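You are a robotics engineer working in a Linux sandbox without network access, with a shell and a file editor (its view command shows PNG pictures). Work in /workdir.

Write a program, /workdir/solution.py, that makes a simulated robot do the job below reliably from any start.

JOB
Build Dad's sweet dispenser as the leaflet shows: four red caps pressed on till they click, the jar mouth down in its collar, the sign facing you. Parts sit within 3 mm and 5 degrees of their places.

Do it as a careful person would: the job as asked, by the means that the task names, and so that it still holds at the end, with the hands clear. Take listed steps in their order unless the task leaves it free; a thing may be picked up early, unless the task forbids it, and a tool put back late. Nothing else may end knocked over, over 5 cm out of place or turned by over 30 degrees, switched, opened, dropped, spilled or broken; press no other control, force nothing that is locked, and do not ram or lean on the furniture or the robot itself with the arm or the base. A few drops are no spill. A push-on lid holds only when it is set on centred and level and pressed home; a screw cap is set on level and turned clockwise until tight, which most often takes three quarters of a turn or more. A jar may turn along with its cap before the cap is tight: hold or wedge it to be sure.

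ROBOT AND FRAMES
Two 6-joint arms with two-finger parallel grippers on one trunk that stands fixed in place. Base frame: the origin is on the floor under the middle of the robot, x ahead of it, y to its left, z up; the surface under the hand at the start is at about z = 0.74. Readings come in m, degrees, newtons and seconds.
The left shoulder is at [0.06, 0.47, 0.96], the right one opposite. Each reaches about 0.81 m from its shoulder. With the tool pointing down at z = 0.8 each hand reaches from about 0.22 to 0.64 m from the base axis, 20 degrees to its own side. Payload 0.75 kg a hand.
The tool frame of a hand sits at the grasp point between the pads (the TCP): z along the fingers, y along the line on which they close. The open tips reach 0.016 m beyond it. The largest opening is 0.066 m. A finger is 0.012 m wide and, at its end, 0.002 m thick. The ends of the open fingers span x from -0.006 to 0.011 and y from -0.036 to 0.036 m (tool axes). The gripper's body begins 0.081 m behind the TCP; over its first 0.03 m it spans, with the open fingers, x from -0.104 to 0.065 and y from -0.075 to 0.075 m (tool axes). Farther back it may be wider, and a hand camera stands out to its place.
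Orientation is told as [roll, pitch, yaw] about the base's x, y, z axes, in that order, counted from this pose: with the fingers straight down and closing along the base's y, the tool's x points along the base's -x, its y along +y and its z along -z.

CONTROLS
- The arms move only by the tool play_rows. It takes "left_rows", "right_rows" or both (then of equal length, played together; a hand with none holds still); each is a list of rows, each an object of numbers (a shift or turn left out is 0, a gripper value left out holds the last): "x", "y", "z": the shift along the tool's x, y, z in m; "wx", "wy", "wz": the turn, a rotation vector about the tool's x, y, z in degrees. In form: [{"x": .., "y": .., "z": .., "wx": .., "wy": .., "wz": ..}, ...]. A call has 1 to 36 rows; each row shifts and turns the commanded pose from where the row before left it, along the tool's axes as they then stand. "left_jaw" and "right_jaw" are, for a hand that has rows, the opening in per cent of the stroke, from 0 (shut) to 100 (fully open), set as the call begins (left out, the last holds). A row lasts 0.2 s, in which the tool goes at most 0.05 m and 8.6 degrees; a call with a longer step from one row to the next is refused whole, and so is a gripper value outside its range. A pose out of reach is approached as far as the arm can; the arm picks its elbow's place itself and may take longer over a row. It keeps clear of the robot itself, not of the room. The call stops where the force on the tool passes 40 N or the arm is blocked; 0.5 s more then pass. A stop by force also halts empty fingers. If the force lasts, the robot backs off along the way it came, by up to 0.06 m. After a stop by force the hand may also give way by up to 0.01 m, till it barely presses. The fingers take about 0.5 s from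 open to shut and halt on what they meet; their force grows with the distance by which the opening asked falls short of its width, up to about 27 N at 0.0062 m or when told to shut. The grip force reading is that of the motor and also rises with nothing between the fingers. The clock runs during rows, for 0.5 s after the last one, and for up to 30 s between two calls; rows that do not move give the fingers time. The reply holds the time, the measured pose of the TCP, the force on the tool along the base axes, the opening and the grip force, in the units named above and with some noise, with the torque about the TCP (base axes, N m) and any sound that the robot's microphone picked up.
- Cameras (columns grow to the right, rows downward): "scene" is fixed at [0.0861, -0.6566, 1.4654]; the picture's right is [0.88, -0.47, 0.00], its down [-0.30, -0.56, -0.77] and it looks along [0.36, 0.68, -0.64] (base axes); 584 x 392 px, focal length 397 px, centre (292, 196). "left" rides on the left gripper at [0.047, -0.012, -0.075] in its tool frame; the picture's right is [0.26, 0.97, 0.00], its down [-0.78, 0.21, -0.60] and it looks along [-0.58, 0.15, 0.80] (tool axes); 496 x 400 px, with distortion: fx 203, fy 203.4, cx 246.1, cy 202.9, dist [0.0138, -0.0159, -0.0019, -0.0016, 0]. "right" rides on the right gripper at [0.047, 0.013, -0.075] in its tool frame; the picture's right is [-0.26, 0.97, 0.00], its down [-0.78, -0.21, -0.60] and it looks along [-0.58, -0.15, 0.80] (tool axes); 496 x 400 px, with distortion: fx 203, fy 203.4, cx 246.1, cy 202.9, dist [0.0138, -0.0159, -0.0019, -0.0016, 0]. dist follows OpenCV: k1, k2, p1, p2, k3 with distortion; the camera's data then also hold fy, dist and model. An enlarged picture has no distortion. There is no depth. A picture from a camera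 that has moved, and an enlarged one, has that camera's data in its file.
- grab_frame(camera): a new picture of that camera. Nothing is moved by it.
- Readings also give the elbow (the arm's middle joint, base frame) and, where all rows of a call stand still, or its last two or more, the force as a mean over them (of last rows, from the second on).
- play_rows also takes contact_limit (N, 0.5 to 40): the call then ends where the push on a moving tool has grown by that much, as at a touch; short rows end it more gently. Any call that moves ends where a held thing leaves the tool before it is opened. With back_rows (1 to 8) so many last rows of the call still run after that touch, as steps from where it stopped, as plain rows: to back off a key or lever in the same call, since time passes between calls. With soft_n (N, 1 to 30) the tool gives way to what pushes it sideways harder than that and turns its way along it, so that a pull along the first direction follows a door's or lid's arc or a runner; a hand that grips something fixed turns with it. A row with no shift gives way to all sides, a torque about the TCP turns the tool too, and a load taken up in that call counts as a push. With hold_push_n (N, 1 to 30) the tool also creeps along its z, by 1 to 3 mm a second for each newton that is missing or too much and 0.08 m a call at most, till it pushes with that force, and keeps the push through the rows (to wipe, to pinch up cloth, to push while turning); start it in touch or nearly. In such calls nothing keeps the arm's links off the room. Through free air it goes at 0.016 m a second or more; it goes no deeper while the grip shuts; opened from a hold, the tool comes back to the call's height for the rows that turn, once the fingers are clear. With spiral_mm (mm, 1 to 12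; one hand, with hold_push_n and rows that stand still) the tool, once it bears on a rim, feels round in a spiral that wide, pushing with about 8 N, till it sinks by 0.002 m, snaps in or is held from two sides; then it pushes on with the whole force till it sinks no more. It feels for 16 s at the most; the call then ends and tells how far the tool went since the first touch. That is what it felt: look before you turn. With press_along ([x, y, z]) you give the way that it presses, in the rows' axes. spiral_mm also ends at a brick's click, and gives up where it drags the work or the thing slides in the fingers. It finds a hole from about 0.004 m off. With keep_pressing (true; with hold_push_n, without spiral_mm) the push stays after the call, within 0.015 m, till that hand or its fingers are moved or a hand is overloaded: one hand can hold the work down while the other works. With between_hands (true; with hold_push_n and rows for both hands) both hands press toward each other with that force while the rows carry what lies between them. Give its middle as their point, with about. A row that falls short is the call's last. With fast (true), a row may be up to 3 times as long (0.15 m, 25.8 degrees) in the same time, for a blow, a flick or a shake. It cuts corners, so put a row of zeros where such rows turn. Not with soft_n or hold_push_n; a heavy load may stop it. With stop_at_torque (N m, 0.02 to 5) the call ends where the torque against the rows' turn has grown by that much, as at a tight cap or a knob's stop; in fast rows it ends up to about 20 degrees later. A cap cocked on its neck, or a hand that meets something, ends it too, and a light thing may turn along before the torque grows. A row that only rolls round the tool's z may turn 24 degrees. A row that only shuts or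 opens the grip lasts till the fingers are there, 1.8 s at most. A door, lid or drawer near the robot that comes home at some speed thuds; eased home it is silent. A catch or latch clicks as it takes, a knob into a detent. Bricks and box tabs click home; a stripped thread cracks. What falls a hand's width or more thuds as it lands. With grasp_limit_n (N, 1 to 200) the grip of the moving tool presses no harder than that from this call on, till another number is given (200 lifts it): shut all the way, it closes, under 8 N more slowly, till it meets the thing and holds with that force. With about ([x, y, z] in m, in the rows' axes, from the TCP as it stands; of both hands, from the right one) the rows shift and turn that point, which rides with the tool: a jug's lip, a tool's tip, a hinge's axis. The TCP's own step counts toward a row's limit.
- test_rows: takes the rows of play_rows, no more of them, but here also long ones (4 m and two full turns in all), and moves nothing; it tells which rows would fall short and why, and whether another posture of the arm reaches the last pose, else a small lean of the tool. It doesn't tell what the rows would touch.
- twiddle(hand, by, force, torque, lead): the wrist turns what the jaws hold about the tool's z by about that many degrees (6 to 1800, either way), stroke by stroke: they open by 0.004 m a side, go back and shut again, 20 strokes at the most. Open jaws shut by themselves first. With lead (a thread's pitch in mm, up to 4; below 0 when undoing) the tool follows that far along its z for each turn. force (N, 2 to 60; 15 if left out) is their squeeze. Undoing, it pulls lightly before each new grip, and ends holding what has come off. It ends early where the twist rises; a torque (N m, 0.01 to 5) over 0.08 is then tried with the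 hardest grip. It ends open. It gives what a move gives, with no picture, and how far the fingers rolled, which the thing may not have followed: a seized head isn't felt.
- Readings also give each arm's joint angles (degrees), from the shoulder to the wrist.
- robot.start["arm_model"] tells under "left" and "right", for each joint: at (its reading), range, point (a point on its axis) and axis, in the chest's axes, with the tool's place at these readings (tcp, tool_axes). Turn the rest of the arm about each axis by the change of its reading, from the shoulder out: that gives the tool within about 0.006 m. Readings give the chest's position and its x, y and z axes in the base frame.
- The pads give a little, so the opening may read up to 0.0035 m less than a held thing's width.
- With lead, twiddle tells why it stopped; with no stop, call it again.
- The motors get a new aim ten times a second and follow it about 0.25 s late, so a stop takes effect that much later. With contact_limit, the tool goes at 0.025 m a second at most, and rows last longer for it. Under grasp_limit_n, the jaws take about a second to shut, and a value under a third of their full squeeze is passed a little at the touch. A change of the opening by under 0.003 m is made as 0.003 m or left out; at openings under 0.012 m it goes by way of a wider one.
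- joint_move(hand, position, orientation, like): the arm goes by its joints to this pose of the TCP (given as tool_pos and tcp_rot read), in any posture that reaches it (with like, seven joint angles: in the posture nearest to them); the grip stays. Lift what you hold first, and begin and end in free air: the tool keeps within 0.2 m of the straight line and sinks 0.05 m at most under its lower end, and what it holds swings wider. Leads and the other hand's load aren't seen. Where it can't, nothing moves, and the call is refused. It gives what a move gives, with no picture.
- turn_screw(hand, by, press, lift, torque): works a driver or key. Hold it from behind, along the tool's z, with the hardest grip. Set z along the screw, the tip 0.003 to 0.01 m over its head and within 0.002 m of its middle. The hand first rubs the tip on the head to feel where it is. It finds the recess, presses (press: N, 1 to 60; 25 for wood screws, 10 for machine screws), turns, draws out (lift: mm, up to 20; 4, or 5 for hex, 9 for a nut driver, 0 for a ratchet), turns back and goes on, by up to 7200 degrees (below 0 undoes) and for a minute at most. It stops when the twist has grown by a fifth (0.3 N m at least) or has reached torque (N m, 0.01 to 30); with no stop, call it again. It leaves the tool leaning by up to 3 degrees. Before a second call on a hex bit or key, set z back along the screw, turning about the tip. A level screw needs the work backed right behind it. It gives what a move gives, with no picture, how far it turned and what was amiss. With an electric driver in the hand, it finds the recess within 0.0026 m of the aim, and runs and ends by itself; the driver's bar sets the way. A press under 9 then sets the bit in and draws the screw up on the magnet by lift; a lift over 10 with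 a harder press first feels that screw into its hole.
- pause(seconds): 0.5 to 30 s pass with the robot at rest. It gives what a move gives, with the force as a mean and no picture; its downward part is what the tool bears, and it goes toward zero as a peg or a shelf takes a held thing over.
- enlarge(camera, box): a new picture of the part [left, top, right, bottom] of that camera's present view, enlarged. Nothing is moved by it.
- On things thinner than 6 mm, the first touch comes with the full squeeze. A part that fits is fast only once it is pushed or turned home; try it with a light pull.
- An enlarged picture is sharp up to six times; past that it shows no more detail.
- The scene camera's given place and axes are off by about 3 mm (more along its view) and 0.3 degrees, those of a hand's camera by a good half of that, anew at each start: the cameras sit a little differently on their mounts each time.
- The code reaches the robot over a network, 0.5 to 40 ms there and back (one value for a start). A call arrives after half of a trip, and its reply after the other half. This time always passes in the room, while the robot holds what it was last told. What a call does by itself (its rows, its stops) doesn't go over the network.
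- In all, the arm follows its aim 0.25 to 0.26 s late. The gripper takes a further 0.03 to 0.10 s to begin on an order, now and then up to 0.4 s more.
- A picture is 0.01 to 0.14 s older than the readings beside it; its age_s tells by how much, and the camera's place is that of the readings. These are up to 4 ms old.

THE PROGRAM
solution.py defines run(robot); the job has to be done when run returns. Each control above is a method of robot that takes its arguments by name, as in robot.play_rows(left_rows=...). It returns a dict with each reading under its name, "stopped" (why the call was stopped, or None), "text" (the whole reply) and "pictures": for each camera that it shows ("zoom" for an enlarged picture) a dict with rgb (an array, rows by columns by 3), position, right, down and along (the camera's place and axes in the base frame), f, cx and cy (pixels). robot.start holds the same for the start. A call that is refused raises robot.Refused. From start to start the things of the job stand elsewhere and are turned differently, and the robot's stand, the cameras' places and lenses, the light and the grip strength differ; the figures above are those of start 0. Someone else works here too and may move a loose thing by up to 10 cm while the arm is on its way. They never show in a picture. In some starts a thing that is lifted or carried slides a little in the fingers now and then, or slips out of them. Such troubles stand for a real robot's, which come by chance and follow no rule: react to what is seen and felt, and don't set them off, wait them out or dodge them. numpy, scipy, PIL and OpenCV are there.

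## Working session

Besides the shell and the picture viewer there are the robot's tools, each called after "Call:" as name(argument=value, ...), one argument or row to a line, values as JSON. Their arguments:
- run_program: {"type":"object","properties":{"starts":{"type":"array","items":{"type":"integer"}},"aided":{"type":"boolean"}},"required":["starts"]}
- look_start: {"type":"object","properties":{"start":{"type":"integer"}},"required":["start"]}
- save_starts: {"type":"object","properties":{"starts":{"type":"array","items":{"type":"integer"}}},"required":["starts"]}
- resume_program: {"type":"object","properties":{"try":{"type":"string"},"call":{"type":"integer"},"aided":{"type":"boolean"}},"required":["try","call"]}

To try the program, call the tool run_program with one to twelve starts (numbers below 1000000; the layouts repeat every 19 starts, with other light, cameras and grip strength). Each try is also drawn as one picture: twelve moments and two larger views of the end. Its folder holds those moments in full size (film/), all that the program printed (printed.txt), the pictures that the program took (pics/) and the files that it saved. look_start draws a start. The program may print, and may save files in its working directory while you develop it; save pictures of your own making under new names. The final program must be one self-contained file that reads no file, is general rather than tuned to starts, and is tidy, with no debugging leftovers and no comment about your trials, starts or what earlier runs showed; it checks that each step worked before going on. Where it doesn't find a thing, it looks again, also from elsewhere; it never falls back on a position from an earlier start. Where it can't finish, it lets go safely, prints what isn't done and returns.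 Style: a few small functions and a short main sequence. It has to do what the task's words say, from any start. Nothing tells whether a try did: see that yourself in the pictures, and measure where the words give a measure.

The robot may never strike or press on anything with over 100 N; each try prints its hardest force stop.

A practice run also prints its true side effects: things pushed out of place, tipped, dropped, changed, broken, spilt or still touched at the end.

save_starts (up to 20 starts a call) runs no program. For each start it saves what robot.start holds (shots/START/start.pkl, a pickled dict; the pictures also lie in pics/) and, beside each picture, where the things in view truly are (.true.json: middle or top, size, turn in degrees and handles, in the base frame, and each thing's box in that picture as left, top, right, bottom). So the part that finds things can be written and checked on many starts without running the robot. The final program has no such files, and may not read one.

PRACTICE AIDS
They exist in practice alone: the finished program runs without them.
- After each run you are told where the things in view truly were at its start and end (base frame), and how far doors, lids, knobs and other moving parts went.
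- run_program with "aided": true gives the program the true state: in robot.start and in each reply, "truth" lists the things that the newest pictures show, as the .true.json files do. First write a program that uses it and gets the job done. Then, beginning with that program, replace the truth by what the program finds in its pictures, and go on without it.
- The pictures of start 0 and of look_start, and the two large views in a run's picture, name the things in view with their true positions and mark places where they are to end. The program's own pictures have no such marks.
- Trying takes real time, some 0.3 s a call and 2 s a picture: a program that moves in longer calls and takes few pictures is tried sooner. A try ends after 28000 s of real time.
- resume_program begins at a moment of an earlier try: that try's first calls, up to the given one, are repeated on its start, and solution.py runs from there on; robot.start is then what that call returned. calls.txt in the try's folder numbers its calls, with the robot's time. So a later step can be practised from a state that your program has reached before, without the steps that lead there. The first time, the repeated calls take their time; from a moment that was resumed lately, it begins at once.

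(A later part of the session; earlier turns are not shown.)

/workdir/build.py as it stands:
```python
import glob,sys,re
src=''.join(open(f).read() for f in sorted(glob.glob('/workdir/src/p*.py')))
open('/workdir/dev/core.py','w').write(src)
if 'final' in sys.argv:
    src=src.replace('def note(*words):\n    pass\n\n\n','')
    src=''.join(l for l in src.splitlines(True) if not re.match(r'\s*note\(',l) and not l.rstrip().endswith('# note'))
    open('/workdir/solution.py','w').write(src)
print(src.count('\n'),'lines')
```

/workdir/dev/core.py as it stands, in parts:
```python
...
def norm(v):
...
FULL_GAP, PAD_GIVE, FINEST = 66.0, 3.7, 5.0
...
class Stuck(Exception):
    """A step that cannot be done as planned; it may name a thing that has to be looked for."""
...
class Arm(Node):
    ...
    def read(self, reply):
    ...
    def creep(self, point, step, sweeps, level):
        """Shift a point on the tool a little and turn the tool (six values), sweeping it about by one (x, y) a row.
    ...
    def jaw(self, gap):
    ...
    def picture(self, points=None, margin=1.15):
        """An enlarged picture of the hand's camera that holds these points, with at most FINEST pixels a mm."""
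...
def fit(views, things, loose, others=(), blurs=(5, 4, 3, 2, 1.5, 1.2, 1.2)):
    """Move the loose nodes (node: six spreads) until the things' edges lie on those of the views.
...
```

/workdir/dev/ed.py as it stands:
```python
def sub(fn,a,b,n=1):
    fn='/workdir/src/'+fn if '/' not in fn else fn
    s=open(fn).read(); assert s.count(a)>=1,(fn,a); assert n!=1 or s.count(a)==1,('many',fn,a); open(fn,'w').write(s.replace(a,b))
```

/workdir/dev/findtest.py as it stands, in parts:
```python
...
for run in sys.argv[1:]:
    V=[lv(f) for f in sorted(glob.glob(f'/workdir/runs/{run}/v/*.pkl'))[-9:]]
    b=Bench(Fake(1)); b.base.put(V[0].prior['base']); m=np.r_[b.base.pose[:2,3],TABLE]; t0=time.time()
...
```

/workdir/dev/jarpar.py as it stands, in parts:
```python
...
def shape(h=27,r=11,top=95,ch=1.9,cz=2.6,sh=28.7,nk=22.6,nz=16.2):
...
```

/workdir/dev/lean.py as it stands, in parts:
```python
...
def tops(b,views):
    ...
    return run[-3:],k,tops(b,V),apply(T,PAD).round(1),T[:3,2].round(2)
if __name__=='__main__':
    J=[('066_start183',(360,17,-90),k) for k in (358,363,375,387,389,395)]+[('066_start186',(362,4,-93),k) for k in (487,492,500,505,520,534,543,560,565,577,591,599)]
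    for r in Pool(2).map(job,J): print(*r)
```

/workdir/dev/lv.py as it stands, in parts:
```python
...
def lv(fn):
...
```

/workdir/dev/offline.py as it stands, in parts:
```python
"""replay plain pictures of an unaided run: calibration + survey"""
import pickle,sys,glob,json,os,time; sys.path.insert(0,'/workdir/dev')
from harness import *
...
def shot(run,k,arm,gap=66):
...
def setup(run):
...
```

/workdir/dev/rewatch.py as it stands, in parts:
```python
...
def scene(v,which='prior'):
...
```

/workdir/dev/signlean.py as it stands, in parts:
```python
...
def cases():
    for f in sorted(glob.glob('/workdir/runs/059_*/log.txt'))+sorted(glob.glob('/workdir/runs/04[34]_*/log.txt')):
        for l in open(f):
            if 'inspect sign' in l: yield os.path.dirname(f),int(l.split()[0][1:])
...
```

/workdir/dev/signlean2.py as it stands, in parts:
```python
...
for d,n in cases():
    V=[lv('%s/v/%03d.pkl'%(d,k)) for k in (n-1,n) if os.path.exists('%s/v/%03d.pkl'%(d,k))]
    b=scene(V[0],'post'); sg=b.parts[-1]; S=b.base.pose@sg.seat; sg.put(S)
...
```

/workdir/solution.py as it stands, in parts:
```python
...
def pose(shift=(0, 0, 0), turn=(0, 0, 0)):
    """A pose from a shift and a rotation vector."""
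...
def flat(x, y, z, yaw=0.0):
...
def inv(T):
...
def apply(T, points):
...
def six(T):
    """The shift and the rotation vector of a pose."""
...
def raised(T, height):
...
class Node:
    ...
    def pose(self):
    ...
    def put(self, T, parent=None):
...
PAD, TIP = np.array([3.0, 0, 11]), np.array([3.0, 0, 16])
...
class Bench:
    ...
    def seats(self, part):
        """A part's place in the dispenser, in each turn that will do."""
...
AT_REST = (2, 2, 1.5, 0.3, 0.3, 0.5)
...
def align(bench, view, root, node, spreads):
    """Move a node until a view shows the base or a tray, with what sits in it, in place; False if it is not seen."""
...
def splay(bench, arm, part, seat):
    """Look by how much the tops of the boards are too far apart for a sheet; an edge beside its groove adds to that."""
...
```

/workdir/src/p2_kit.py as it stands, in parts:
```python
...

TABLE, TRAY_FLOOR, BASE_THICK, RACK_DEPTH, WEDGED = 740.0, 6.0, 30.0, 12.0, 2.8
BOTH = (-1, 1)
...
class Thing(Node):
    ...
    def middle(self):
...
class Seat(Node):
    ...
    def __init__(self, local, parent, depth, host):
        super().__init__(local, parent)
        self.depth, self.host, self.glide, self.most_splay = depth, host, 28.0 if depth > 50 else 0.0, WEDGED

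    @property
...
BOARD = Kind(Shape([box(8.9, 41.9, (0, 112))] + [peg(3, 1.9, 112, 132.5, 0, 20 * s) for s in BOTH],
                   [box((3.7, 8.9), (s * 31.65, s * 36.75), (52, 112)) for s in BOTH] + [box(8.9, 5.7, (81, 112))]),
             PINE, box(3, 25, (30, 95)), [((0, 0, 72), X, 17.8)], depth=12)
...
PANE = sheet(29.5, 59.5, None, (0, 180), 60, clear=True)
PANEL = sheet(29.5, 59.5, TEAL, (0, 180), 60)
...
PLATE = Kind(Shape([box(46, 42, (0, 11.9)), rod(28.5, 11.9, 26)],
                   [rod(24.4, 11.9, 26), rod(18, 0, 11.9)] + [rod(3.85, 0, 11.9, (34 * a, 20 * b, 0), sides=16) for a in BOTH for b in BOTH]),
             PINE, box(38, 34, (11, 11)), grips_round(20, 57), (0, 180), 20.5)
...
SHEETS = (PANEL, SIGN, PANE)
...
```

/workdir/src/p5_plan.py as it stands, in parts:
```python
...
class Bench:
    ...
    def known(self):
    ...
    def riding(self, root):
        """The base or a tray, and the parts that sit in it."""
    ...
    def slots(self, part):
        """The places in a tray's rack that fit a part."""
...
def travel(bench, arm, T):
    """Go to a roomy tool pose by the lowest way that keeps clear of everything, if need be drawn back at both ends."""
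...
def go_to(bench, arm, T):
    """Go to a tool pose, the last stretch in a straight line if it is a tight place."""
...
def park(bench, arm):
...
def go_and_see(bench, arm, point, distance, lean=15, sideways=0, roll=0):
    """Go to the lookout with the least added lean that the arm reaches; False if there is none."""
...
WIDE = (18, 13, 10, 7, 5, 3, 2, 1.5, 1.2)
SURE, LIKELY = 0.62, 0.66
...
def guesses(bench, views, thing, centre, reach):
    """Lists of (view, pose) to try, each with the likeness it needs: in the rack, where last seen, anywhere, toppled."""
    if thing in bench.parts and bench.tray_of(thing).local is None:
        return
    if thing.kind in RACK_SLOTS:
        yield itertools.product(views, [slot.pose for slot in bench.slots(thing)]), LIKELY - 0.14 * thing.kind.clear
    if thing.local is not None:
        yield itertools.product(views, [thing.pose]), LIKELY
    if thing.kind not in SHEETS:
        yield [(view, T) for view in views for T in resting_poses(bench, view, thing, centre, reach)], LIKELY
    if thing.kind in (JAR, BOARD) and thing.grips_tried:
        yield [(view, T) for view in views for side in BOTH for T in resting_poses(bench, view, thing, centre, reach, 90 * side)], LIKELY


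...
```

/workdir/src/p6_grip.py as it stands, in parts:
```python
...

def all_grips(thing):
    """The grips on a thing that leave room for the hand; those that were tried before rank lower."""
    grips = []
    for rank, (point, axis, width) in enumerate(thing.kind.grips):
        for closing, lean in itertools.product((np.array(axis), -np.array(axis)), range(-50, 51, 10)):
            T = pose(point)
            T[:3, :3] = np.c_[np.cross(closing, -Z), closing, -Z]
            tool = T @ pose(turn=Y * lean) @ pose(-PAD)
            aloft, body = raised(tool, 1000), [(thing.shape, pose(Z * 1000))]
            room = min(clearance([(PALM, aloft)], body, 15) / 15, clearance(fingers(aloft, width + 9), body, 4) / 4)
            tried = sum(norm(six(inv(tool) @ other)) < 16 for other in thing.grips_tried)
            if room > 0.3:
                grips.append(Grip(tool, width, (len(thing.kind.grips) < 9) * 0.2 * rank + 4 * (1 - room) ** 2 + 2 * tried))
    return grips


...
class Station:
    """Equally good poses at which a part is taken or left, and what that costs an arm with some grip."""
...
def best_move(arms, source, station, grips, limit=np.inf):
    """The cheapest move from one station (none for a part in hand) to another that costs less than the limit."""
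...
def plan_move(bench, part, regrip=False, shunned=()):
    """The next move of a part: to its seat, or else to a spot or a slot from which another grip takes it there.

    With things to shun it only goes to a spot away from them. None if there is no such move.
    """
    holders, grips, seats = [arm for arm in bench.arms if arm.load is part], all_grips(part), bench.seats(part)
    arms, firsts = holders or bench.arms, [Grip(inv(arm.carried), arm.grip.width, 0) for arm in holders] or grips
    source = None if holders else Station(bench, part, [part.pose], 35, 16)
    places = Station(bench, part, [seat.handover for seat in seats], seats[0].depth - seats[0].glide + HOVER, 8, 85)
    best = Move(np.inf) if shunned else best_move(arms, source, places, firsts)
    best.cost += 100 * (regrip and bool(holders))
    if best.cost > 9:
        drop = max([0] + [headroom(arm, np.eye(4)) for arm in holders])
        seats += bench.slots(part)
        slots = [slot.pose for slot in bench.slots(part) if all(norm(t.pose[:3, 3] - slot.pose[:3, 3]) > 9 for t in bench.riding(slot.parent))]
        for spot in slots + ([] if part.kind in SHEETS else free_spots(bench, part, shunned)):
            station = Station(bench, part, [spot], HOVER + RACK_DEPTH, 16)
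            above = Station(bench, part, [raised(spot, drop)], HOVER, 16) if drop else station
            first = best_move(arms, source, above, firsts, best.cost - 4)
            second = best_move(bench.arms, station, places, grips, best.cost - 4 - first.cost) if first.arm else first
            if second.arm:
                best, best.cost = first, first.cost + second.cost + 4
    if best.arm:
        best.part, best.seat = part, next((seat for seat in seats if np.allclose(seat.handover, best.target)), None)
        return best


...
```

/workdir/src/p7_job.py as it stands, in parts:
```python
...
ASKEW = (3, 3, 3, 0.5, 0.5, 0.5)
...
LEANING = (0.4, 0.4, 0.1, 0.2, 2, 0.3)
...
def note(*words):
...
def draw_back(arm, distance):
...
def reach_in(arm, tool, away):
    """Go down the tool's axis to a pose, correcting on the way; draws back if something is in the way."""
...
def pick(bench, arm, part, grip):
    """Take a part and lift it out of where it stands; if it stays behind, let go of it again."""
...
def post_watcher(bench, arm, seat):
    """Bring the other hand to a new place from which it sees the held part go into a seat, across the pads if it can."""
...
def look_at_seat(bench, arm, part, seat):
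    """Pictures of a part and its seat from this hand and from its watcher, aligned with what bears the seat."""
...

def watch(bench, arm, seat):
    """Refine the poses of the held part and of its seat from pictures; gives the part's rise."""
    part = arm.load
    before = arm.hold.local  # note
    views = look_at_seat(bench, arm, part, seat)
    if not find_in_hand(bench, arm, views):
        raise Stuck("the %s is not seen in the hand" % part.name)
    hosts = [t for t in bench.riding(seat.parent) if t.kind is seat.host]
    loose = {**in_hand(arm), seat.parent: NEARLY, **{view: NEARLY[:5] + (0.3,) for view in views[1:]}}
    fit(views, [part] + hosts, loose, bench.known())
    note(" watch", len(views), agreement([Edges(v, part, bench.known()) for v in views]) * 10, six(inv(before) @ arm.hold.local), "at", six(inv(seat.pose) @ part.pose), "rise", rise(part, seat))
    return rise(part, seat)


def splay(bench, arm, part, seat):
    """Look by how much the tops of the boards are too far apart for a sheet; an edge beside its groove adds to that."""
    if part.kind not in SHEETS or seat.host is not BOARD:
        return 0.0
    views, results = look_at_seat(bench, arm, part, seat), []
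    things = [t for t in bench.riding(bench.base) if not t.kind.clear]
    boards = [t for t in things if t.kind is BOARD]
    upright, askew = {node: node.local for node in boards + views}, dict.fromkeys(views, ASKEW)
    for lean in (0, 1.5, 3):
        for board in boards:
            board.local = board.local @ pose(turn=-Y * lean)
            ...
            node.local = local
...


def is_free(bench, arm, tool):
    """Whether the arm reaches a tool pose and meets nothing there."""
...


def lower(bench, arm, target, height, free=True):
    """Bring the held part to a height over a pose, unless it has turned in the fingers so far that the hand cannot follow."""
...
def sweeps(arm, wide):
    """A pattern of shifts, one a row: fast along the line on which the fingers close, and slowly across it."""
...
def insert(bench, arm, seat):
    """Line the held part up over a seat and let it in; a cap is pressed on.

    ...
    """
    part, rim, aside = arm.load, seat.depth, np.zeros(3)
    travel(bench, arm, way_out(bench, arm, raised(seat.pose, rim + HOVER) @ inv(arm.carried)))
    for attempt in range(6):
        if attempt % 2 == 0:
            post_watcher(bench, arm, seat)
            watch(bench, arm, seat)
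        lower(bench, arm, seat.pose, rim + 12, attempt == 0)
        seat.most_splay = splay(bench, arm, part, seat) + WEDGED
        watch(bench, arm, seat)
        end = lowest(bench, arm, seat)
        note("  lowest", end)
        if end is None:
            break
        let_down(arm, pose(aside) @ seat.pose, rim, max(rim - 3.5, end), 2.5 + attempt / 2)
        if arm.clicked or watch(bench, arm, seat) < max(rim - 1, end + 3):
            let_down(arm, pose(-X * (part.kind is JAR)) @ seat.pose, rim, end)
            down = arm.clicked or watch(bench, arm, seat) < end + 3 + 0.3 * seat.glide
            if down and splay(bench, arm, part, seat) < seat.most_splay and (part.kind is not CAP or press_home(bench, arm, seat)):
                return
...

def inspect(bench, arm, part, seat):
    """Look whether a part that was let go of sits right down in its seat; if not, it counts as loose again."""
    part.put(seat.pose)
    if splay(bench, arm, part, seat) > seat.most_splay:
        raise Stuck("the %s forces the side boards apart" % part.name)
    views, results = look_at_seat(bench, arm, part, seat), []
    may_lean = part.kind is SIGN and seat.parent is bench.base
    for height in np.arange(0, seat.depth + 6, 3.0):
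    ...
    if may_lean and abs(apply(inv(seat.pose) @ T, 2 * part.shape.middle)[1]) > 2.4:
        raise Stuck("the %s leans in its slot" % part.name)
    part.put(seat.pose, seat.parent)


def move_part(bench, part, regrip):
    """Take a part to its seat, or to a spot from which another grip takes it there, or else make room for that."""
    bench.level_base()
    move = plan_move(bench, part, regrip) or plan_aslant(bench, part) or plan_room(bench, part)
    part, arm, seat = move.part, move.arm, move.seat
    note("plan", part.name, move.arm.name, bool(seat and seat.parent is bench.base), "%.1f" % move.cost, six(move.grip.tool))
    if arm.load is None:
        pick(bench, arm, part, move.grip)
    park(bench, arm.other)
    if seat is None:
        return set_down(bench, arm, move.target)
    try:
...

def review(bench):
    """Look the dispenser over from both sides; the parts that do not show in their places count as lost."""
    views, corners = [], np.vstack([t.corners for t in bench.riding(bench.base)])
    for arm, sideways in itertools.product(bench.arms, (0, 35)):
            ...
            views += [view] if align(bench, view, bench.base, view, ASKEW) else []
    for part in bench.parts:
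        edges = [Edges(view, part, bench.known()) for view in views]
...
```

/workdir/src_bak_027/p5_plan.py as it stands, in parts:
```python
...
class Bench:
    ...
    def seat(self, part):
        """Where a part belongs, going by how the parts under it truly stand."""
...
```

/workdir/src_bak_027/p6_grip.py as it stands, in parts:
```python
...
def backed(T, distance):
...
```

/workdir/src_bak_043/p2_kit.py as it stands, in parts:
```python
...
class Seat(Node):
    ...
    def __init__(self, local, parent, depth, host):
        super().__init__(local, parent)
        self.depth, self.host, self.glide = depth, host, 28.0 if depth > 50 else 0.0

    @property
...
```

View /tmp/m.png

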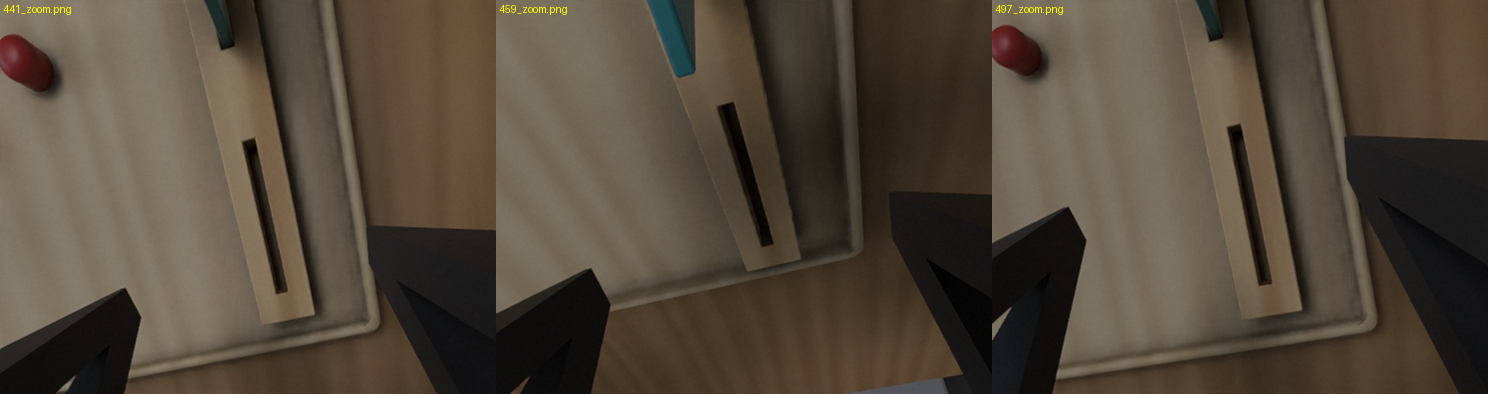

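```bash
cd /workdir; cmp solution.py solution_066.py
cat > dev/lean2.py <<'EOF'
from lean import *
def prep(run,base,k,n):
    b,N=setup(run); b.base.put(flat(base[0],base[1],770,base[2]))
    for p in b.parts[:n]: p.put(b.base.pose@p.seat,b.base)
    L,R=b.arms; shot(run,k+1,L); V=[shot(run,k,R,66 if k in (395,543,545,599) else 3),shot(run,k+1,L)]
    R.picture=lambda *a,**kw:V[0]; L.picture=lambda *a,**kw:V[1]; L.watching=True
    return b,R,V
def job(a):
    run,base,k,n=a; b,R,V=prep(*a); p=b.parts[n]; seat=b.seats(p)[0]; p.put(raised(seat.pose,500)); out=[]; core.note=lambda *x:out.append(x)
    for _ in range(2): align(b,V[0],b.base,b.base,AT_REST)
    out.clear(); s=splay(b,R,p,seat)
    return run[-3:],k,'%.1f'%s,out[-1][1],[o[1] for o in out[:-1]],tops(b,V),six(b.base.pose)[[0,1,2,5]],apply(inv(b.base.pose)@R.pose,PAD)
if __name__=='__main__':
    J=[('066_start183',(367,17,-90),k,4) for k in (361,375,389,395)]+[('066_start186',(363,4,-93),k,4) for k in (490,500,505,520,536,543)]+[('066_start186',(363,4,-93),k,5) for k in (563,577,593,599)]
    for r in Pool(2).map(job,J): print(*r)
EOF
cd dev; python3 lean2.py; cd ..; python3 mont.py 3 1.0 runs/066_start183/pics/{389,390,395}_zoom.png runs/066_start186/pics/{543,560,599}_zoom.png
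```

```text
183 361 -0.3 [ 9.2 -0.3  8.3  0.9  6.4 10.1] [array([8.9]), array([9.2])] (0.92, [0.4, -0.7]) [364.2  16.8 771.3 -90.6] [ 16.7  -4.3 157.6]
183 375 3.0 [ 9.1  3.   8.9  3.1  6.6 10.1] [array([8.4, 7.6]), array([8.5, 8.5])] (0.91, [2.0, 1.1]) [364.   16.4 771.6 -90.5] [ 14.2  -7.4 140.9]
183 389 3.2 [ 8.9  2.2  8.9  3.2  6.4 10.5] [array([8.7]), array([8.4, 8.4])] (0.89, [5.1, 0.6]) [364.2  16.8 771.2 -90.6] [ 14.1  -8.9 114.3]
183 395 9.3 [6.8 0.8 7.4 5.8 8.9 9.3] [array([6.7, 6.7]), array([5.8, 5.6])] (0.9, [3.0, 6.3]) [364.2  16.5 771.  -90.5] [ 19.4  -6.6 127.4]
186 490 -0.2 [ 9.  -0.2  8.5  1.9  6.3  9.4] [array([8.7]), array([8.9])] (0.9, [-1.3, 1.1]) [362.5   6.  770.7 -93. ] [ 14.5  -7.4 157.3]
186 500 -0.1 [ 8.9 -0.1  8.2  2.9  6.2  8.2] [array([8.7]), array([8.9])] (0.89, [-1.2, 1.2]) [362.8   5.7 770.8 -93.1] [ 11.5  -8.2 145.1]
186 505 -0.1 [ 9.  -0.1  8.4  2.5  6.5  8.6] [array([8.9]), array([9.])] (0.9, [-1.2, 1.2]) [362.4   6.1 771.  -93.1] [ 11.1  -8.3 157.3]
186 520 -0.3 [ 8.8 -0.3  7.3  3.5  6.1  9.7] [array([8.8]), array([8.6])] (0.88, [0.8, -1.1]) [362.4   6.1 770.6 -93.1] [ 12.   -9.3 139.8]
186 536 0.3 [8.6 0.3 7.3 4.5 6.1 9.6] [array([8.4, 8.4]), array([8.4, 8.4])] (0.86, [0.8, -0.5]) [362.4   6.7 771.2 -93.6] [ 13.2  -9.4 114.3]
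186 543 -0.1 [ 8.8 -0.1  7.7  2.7  6.   9.9] [array([8.8]), array([8.5])] (0.88, [0.8, -0.8]) [362.7   6.3 770.2 -93.3] [ 15.8  -8.3 126.1]
186 563 -0.3 [ 8.6 -0.3  7.2  1.8  5.3 10.7] [array([8.6]), array([8.4, 8.4])] (0.86, [0.5, -0.9]) [362.4   6.4 770.5 -93.2] [  0.2  59.9 160.6]
186 577 -0.1 [ 8.6 -0.1  6.9  2.2  5.1 10.1] [array([8.8]), array([8.2, 8.2])] (0.86, [0.5, -0.7]) [362.3   6.5 770.7 -93.1] [ -2.4  59.3 143.1]
186 593 1.1 [8.2 1.1 6.8 3.3 5.4 9.9] [array([8.9]), array([6.6, 6.9])] (0.82, [1.8, -0.7]) [362.7   6.8 770.8 -93. ] [ -1.1  59.2 116.1]
186 599 4.3 [ 7.   1.   8.   4.3  5.5 10.4] [array([7.4, 6.8]), array([6.2, 6.3])] (0.7, [1.9, -1.0]) [362.4   6.6 771.4 -93.2] [  2.1  56.2 125.7]
```

View /tmp/m.png

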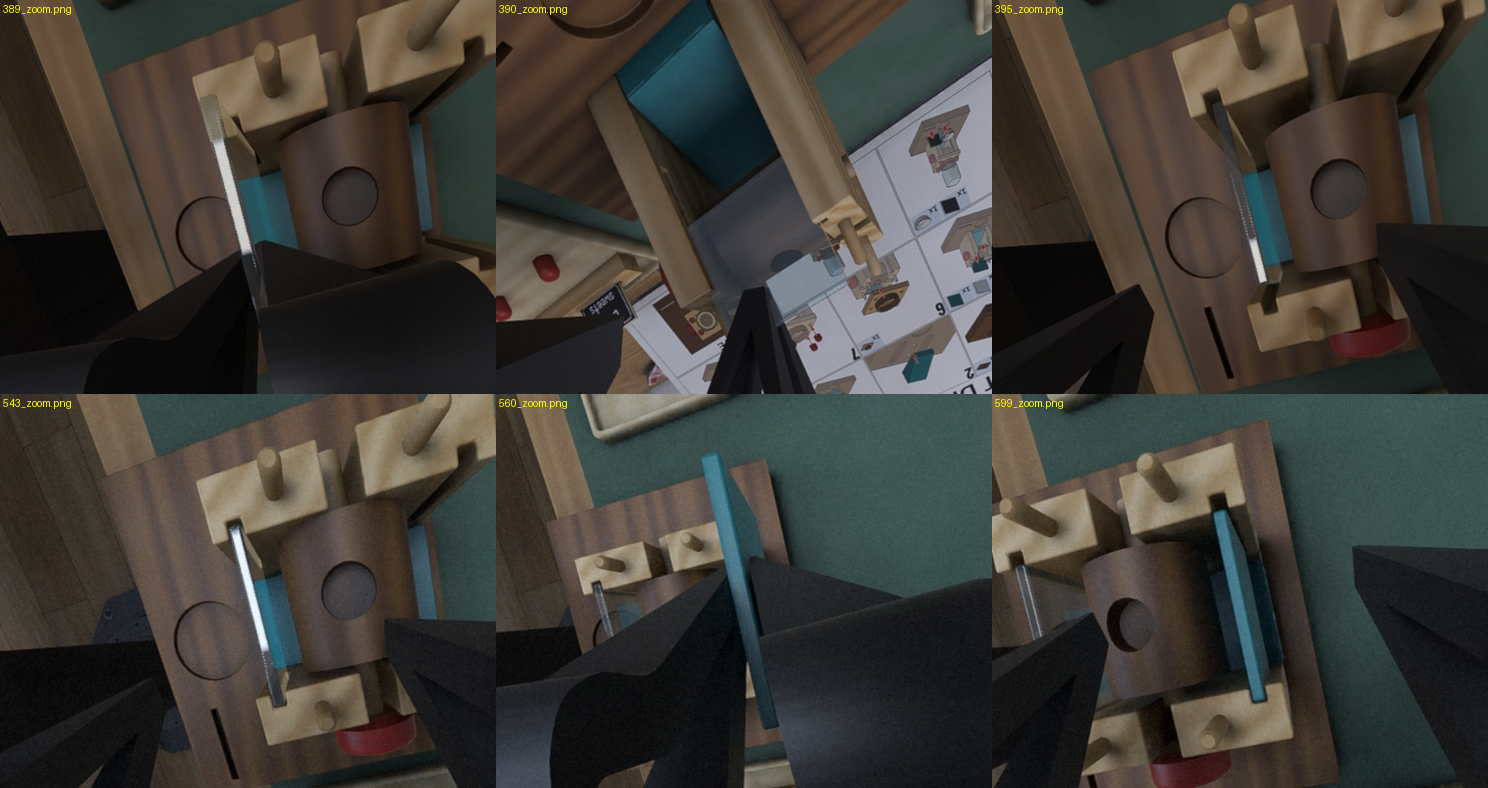

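```bash
cd /workdir
cat > /tmp/ed14h.py <<'EOF'
import sys; sys.path.insert(0,'/workdir/dev')
from ed import sub
sub('p2_kit.py','740.0, 6.0, 30.0, 12.0, 2.8','740.0, 6.0, 30.0, 12.0, 2.4')
sub('p2_kit.py','''        self.depth, self.host, self.glide, self.most_splay = depth, host, 28.0 if depth > 50 else 0.0, WEDGED
''','''        self.depth, self.host, self.glide = depth, host, 28.0 if depth > 50 else 0.0
''')
sub('p6_grip.py','''def all_grips(thing):
    """The grips on a thing that leave room for the hand; those that were tried before rank lower."""
    grips = []
    for rank, (point, axis, width) in enumerate(thing.kind.grips):
''','''def all_grips(thing, places=None):
    """The grips at a thing's usual places, or at these, that leave room for the hand; those tried before rank lower."""
    grips, places = [], places or thing.kind.grips
    for rank, (point, axis, width) in enumerate(places):
''')
sub('p6_grip.py','(len(thing.kind.grips) < 9)','(len(places) < 9)')
sub('p6_grip.py','''    holders, grips, seats = [arm for arm in bench.arms if arm.load is part], all_grips(part), bench.seats(part)
''','''    holders, grips, seats = [arm for arm in bench.arms if arm.load is part], all_grips(part), bench.seats(part)
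    if part.kind in SHEETS and not holders and norm(part.pose[:3, 3] - seats[0].pose[:3, 3]) < seats[0].glide:
        grips += all_grips(part, [((x, 0, 2 * part.shape.middle[2] - 5), Y, 4) for x in (0, -13, 13)])
''')
s=open('/workdir/src/p7_job.py').read(); a=s.index('def splay('); b=s.index('def is_free(')
new='''def leans(bench, views):
    """By how many mm the top of each side board stands too far out, as these views show it."""
    things, results = [t for t in bench.riding(bench.base) if not t.kind.clear], []
    boards = [t for t in things if t.kind is BOARD]
    upright, askew = {node: node.local for node in boards + views}, dict.fromkeys(views, ASKEW)
    for angles in ((0, 0), (1.2, 1.2), (2.5, 0), (0, 2.5), (2.5, 2.5)):
        for board, lean in zip(boards, angles):
            board.local = board.local @ pose(turn=-Y * lean)
        fit(views, things, askew, bench.known(), WIDE[2:])
        score = fit(views, things, {**askew, **dict.fromkeys(boards, LEANING)}, bench.known(), WIDE[3:])
        results.append((score - sum(angles) / 500, {t: abs(apply(t.local, Z * 112)[0]) - abs(t.seat[0, 3]) for t in boards}))
        for node, local in upright.items():
            node.local = local
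    note(" splay", *[np.r_[10 * score, list(tops.values())] for score, tops in results])
    return max(results, key=lambda result: result[0])[1]


def splay(bench, arm, part, seat):
    """Look by how much the tops of the boards are too far apart for a sheet; an edge beside its groove adds to that."""
    if part.kind not in SHEETS or seat.host is not BOARD:
        return 0.0
    return sum(leans(bench, look_at_seat(bench, arm, part, seat)).values())


def look_round(bench, sides):
    """Pictures of the dispenser from each hand, turned sideways by each of these angles, and aligned with it."""
    views, corners = [], np.vstack([t.corners for t in bench.riding(bench.base)])
    for arm, sideways in itertools.product(bench.arms, sides):
        park(bench, arm.other)
        if go_and_see(bench, arm, bench.base.middle + 70 * Z, 300, 35, sideways * arm.side):
            view = arm.picture(corners)
            views += [view] if align(bench, view, bench.base, view, ASKEW) else []
    return views


def stand_upright(bench, board):
    """Pinch a peg of a leaning board, and bring it to where it belongs."""
    grips = all_grips(board, [((0, 20 * side, 124), X, 6) for side in BOTH])
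    move = best_move(bench.arms, None, Station(bench, board, [board.pose], 0, 22), grips)
    if move.arm is None:
        raise Stuck("the %s leans, and its pegs are out of reach" % board.name)
    arm, grip = move.arm, move.grip
    park(bench, arm.other)
    go_to(bench, arm, backed(board.pose @ grip.tool, 50))
    if not align(bench, arm.picture(np.vstack([bench.base.corners, board.corners])), bench.base, bench.base, AT_REST):
        raise Stuck("the base is not where it was", bench.base)
    tool = board.pose @ grip.tool
    arm.jaw(28)
    reach_in(arm, tool, 50)
    arm.jaw(0)
    for _ in range(6):
        miss = (apply(tool, PAD) - apply(arm.pose, PAD))[:2]
        note("  peg", miss, arm.gap)
        if abs(miss @ tool[:2, 1]) > 0.4:
            arm.creep(apply(arm.pose, PAD), np.r_[0.7 * miss, np.zeros(4)], sweeps(arm, 0), False)
    arm.jaw(28)
    draw_back(arm, 50)
    arm.jaw(FULL_GAP)


def square_up(bench):
    """Stand the side boards upright if they lean apart; gives the splay that is left."""
    for tries_left in (3, 2, 1, 0):
        tops = leans(bench, look_round(bench, (35,)))
        if sum(tops.values()) < 0.7 * WEDGED or not tries_left:
            return sum(tops.values())
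        stand_upright(bench, max(tops, key=tops.get))


'''
open('/workdir/src/p7_job.py','w').write(s[:a]+new+s[b:])
sub('p7_job.py','''        seat.most_splay = splay(bench, arm, part, seat) + WEDGED
        watch(bench, arm, seat)
''','''        watch(bench, arm, seat)
''')
sub('p7_job.py','''        if end is None:
            break
''','''        if end is None or attempt and wedged():
            break
''')
sub('p7_job.py','''        if arm.clicked or watch(bench, arm, seat) < max(rim - 1, end + 3):
''','''        if arm.clicked or watch(bench, arm, seat) < max(rim - 1, end + 3) and not wedged():
''')
sub('p7_job.py','''if down and splay(bench, arm, part, seat) < seat.most_splay and (''','''if down and not wedged() and (''')
sub('p7_job.py','''    part, rim, aside = arm.load, seat.depth, np.zeros(3)
    travel(''','''    part, rim, aside = arm.load, seat.depth, np.zeros(3)

    def wedged():
        return splay(bench, arm, part, seat) > WEDGED

    travel(''')
sub('p7_job.py','''    if splay(bench, arm, part, seat) > seat.most_splay:
        raise Stuck("the %s forces the side boards apart" % part.name)
    views, results = look_at_seat(bench, arm, part, seat), []
''','''    views, results = look_at_seat(bench, arm, part, seat), []
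''')
sub('p7_job.py','''        raise Stuck("the %s leans in its slot" % part.name)
    part.put(seat.pose, seat.parent)
''','''        raise Stuck("the %s leans in its slot" % part.name)
    part.put(seat.pose, seat.parent)


def free_boards(bench, arm, part, seat):
    """Where a sheet has left the boards leaning apart, stand them upright and come back; it is wedged if they do not stay so."""
    if splay(bench, arm, part, seat) > WEDGED:
        lookout_pose = arm.pose
        if square_up(bench) > WEDGED:
            raise Stuck("the %s forces the side boards apart" % part.name)
        park(bench, arm.other)
        go_to(bench, arm, lookout_pose)
''')
sub('p7_job.py','''    part.put(seat.pose)
    views, results = look_at_seat''','''    part.put(seat.pose)
    free_boards(bench, arm, part, seat)
    views, results = look_at_seat''')
sub('p7_job.py','''    if arm.load is None:
        pick(bench, arm, part, move.grip)
''','''    if arm.load is None:
        if part.grips_tried and part.kind in (PANE, PANEL, PLATE) and norm(part.middle - apply(move.target, part.shape.middle)) > 60:
            square_up(bench)
        pick(bench, arm, part, move.grip)
''')
sub('p7_job.py','''    """Take a part to its seat, or to a spot from which another grip takes it there, or else make room for that."""
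''','''    """Take a part to its seat, or to a spot from which another grip takes it there, or else make room for that.

    Before a part that spans both side boards is fetched anew, they are squared up.
    """
''')
s=open('/workdir/src/p7_job.py').read(); a=s.index('    views, corners = [], np.vstack',s.index('def review(')); b=s.index('    for part in bench.parts:',a)
s=s[:a]+'    views = look_round(bench, (0, 35))\n'+s[b:]
a=s.index('def free_boards('); b=s.index('def move_part('); fb=s[a:b]; s=s[:a]+s[b:]; a=s.index('def inspect('); s=s[:a]+fb+s[a:]
open('/workdir/src/p7_job.py','w').write(s)
sub('p5_plan.py','LIKELY - 0.14 * thing.kind.clear','LIKELY - 0.14 * (thing.kind.clear and not thing.grips_tried)')
sub('p5_plan.py','''        yield itertools.product(views, [slot.pose for slot in bench.slots(thing)]), LIKELY - 0.14 * (thing.kind.clear and not thing.grips_tried)
''','''        faint = thing.kind.clear and not thing.grips_tried
        yield itertools.product(views, [slot.pose for slot in bench.slots(thing)]), LIKELY - 0.14 * faint
''')
EOF
python3 /tmp/ed14h.py; python3 build.py; grep -n most_splay src/*.py
cd dev; sed -i 's/out\[-1\]\[1\],\[o\[1\] for o in out\[:-1\]\],tops(b,V),six.*/*out[-1][1:]/' lean2.py; python3 lean2.py
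cat > /tmp/pl.py <<'EOF'
import sys; sys.path.insert(0,'/workdir/dev')
from offline import *
for base in ((364,17,-90),(363,6,-93),(375,-52,-90),(370,-100,-90),(378,25,-88)):
    out=[]
    for n in (4,5):
        b,N=setup('066_start183'); d=pose((0,base[1]-17,0))
        for t in b.trays+[p for p in b.parts if p.parent is None]: t.put(d@t.pose)
        b.base.put(flat(base[0],base[1],770,base[2]))
        for p in b.parts[:n]: p.put(b.base.pose@p.seat,b.base)
        p=b.parts[n]; p.put(raised(b.base.pose@p.seat,-2)); m=plan_move(b,p); out.append(m and (m.arm.name,round(float(m.cost),1),apply(m.grip.tool,PAD).round().tolist(),m.seat.parent.name[:4]))
    for board in b.parts[1:3]:
        m=best_move(b.arms,None,Station(b,board,[board.pose],0,22),all_grips(board,[((0,20*s,124),X,6) for s in BOTH])); out.append(m.arm and (m.arm.name,round(float(m.cost),1)))
    print(base,out)
EOF
python3 /tmp/pl.py; cat expwedge.py
```

```text
2094 lines
183 361 -0.3 [ 9.2  0.4 -0.7] [ 9.1  0.4 -0.6] [ 8.5  4.6 -0.7] [7.6 0.1 3.6] [6.7 3.1 4.3]
183 375 3.0 [9.1 2.  1. ] [9.  2.  1.1] [8.8 3.5 0.9] [8.1 1.7 2.6] [7.1 4.  3.7]
183 389 3.1 [8.9 1.5 0.6] [9.  2.5 0.7] [8.8 5.1 0.6] [7.2 1.4 3.8] [6.9 5.  4.4]
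183 395 9.3 [6.8 0.  0.8] [7.7 2.9 2.5] [7.4 3.  1.1] [ 8.2 -0.7  6.2] [9.1 3.  6.3]
186 490 -0.2 [ 9.  -1.3  1.1] [ 8.9 -1.2  1.2] [8.5 1.4 1.1] [ 7.4 -1.5  4.5] [6.8 2.9 4.4]
186 500 -0.1 [ 8.9 -1.2  1.2] [8.3 1.1 1.3] [8.2 3.  1.2] [ 7.3 -1.4  4.2] [6.6 3.  4.2]
186 505 -0.1 [ 9.  -1.2  1.2] [ 9.  -0.4  1.3] [8.5 2.3 1.2] [ 7.6 -1.3  4. ] [7.1 2.5 3.8]
186 520 -0.3 [ 8.8  0.8 -1.1] [ 8.5  1.5 -0.2] [ 8.3  3.8 -1.2] [6.9 0.6 3.7] [6.3 3.4 4.5]
186 536 0.3 [ 8.6  0.8 -0.5] [7.6 1.9 1.7] [ 8.4  3.4 -0.6] [7.  0.1 4.1] [6.5 2.6 5.1]
186 543 -0.1 [ 8.8  0.8 -0.8] [ 8.7  0.2 -0.1] [ 8.1  4.4 -1.1] [7.2 0.5 3.9] [6.4 3.2 4.6]
186 563 -0.3 [ 8.6  0.5 -0.9] [ 8.6  0.7 -0.6] [ 8.   2.8 -0.7] [6.9 0.9 2.2] [5.7 2.7 5.5]
186 577 -0.1 [ 8.6  0.5 -0.7] [ 8.5  1.  -0.4] [ 8.   2.6 -0.6] [5.9 1.7 5.7] [5.8 2.3 5.7]
186 593 1.1 [ 8.2  1.8 -0.7] [ 7.4  2.6 -0. ] [ 8.   3.8 -0.7] [5.6 2.4 5.4] [5.8 3.7 5.5]
186 599 4.2 [ 7.   1.9 -1. ] [8.1 3.3 0.9] [ 6.8  5.2 -1. ] [6.2 0.2 4.3] [6.  4.5 4.8]
(364, 17, -90) [('left', 2.2, [0.0, 0.0, 54.0], 'base'), ('left', 5.5, [13.0, 0.0, 55.0], 'base'), ('right', 0.3), ('left', 0.0)]
(363, 6, -93) [('left', 2.6, [0.0, 0.0, 54.0], 'base'), ('right', 5.9, [-13.0, 0.0, 55.0], 'base'), ('right', 0.2), ('left', 0.0)]
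(375, -52, -90) [('right', 1.4, [0.0, 0.0, 55.0], 'base'), ('right', 3.6, [0.0, 0.0, 54.0], 'base'), ('right', 0.0), ('right', 0.1)]
(370, -100, -90) [('right', 0.7, [0.0, 0.0, 54.0], 'base'), ('right', 1.8, [0.0, 0.0, 55.0], 'base'), ('right', 0.0), ('right', 0.0)]
(378, 25, -88) [('left', 2.2, [0.0, 0.0, 54.0], 'base'), ('left', 5.5, [13.0, 0.0, 55.0], 'base'), ('right', 0.4), ('left', 0.0)]
import sys; sys.path.insert(0,'/workdir/dev')
from harness import *
RESUME=None
def run(robot):
    R=Rec(robot); keep={n:getattr(core,n) for n in ('let_down','splay','plan_move','insert','span')}
    try:
        b=load_state(R,*RESUME); install_hooks(R,b); st=dict(left=0,stage=0,blind=0)
        def off(target,tilt,dx,yaw):
            B=b.base.pose[:3,:3]; edge=target[:3,3]+B@(29.5*X)
            return pose(B@(dx*X))@pose(edge,B@(Z*yaw))@pose(-edge)@pose(target[:3,3],B@(Y*tilt))@pose(-target[:3,3])@target
        def let_down(arm,target,rim,end,widest=3.0):
            if rim<50 or not st['left']: return keep['let_down'](arm,target,rim,end,widest)
            if end>50:
                log('INJECT'); lower(arm,off(target,7,0,0),70,False); keep['let_down'](arm,off(target,7,0,0),63.6,60.8,2.5)
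                for T,h in ((off(target,7,6,0),60.5),(off(target,7,6,-4.5),60.5),(off(target,0,6,-4.5),56),(off(target,0,2,-4.5),53)): lower(arm,T,h,False)
            else:
                keep['let_down'](arm,off(target,0,0,-4.5),rim,end,0.0); st['left']-=1; st['blind']=st['left']==0
        def splay(*a):
            s=keep['splay'](*a)
            if st['blind']: st['blind']=0; log('BLIND'); return 0
            return s
        core.let_down,core.splay=let_down,splay
        for p in b.parts[4:6]:
            st['left']=2; persist(b,install,p); save_state(p.name.replace(' ','_'))
        def insert(bench,arm,seat):
            core.insert=keep['insert']; raise Stuck('injected')
        def plan_move(bench,part,*a,**k):
            if any(x.load is part for x in b.arms) and not st['stage']:
                st['stage']=1; core.span=lambda r,s:np.array([20.,-20.,30.,-30.]) if r==90 else keep['span'](r,s); return None
            return keep['plan_move'](bench,part,*a,**k)
        core.insert,core.plan_move=insert,plan_move
        persist(b,install,b.parts[6]); free_hands(b); log('DONE')
    except Exception: log(traceback.format_exc()); print(traceback.format_exc()[-120:])
    for n,f in keep.items(): setattr(core,n,f)
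    CUR['flush']()
```

```bash
cd /workdir; cat > /tmp/ed14i.py <<'EOF'
import sys; sys.path.insert(0,'/workdir/dev')
from ed import sub
sub('p7_job.py','''    """By how many mm the top of each side board stands too far out, as these views show it."""''','''    """By how many mm the top of each side board stands too far out: the likeliest answer from these views, and its close rivals."""''')
sub('p7_job.py','sum(angles) / 500','sum(angles) / 200')
sub('p7_job.py','''    return max(results, key=lambda result: result[0])[1]


def splay(''','''    results.sort(key=lambda result: -result[0])
    return [tops for score, tops in results if score > results[0][0] - 0.03]


def splay(''')
sub('p7_job.py','''    return sum(leans(bench, look_at_seat(bench, arm, part, seat)).values())
''','''    views = look_at_seat(bench, arm, part, seat)
    answers = leans(bench, views)
    if arm.load and len({sum(tops.values()) > WEDGED for tops in answers}) > 1:
        post_watcher(bench, arm, seat)
        answers = leans(bench, views + look_at_seat(bench, arm, part, seat)[1:])
    return sum(answers[0].values())
''')
sub('p7_job.py','leans(bench, look_round(bench, (35,)))','leans(bench, look_round(bench, (35,)))[0]')
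EOF
python3 /tmp/ed14i.py; python3 build.py; cat > /tmp/sp.py <<'EOF'
import sys; sys.path.insert(0,'/workdir/dev')
from rewatch import *
from multiprocessing import Pool
cv2.setNumThreads(1)
def job(a):
    run,ks=a; V=[lv('%s/v/%03d.pkl'%(run,k)) for k in ks]; b=scene(V[-1],'post'); out=[]; core.note=lambda *x:out.append(x)
    for p in b.parts[:4]: p.put(b.base.pose@p.seat,b.base)
    A=leans(b,V); R=np.array(out[-1][1:]); s=R[:,1:].sum(1); m=R[s<=WEDGED,0].max(initial=0)-R[s>WEDGED,0].max(initial=0)
    return '%.1f/%.1f%s'%(sum(A[0].values()),m,'?'*(len({sum(t.values())>WEDGED for t in A})>1))
if __name__=='__main__':
  P=Pool(2)
  for run in sorted(glob.glob('/workdir/runs/059*'))+['/workdir/runs/065_start166']:
    L=open(run+'/log.txt').read().split('\n'); ns=[int(l.split()[0][1:]) for l in L if ' splay' in l]; al=sorted(int(f.split('/')[-1][:-4]) for f in glob.glob(run+'/v/*.pkl'))
    J=[(run,(n-1,n)) for n in ns if n in al and n-1 in al]
    if '059' in run and al: J+=[(run,(al[-3],al[-1]))]
    print(run[-12:],*P.map(job,J))
EOF
timeout 400 python3 /tmp/sp.py; ls runs/059_start166/v/*.jpg | tail -4 | xargs python3 mont.py 2 0.7
```

```text
2100 lines
059_start162 -0.4/1.9 0.2/2.4 0.4/0.8 0.2/3.0 -0.0/1.1 0.1/1.5 0.4/9.4
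059_start163 0.3/0.8 0.1/0.8 -0.1/0.9 -0.4/2.6 1.6/2.3 0.7/1.1 0.1/9.3
059_start164 0.1/0.6 -0.1/0.4 0.3/1.6 0.3/2.5 -0.3/3.2 0.2/1.6 0.4/9.2
059_start165 0.1/2.1 0.7/2.2 0.4/0.9 0.1/2.7 -0.1/1.6 0.1/2.1 -0.3/9.3
059_start166 0.1/0.8 -0.0/0.5 -0.0/1.8 0.1/1.9 -0.1/2.2 0.0/2.8 1.3/2.6 0.1/9.4
059_start167 0.0/0.3? -0.4/1.9 0.7/0.3 0.4/0.7 0.1/3.4 -0.3/3.2 0.1/1.6 0.2/9.5
059_start168 -0.2/0.7 -0.3/0.7 0.0/0.8 0.3/1.9 0.8/3.0 0.2/1.5 -0.1/9.4
059_start169 0.5/0.8 0.7/0.8 1.0/0.7 0.4/1.0 0.4/1.2 0.1/1.5 0.1/1.5 0.4/9.1
065_start166 0.0/0.8 0.1/0.6 -0.1/1.7 0.2/2.2 0.8/2.4 1.2/1.1
```

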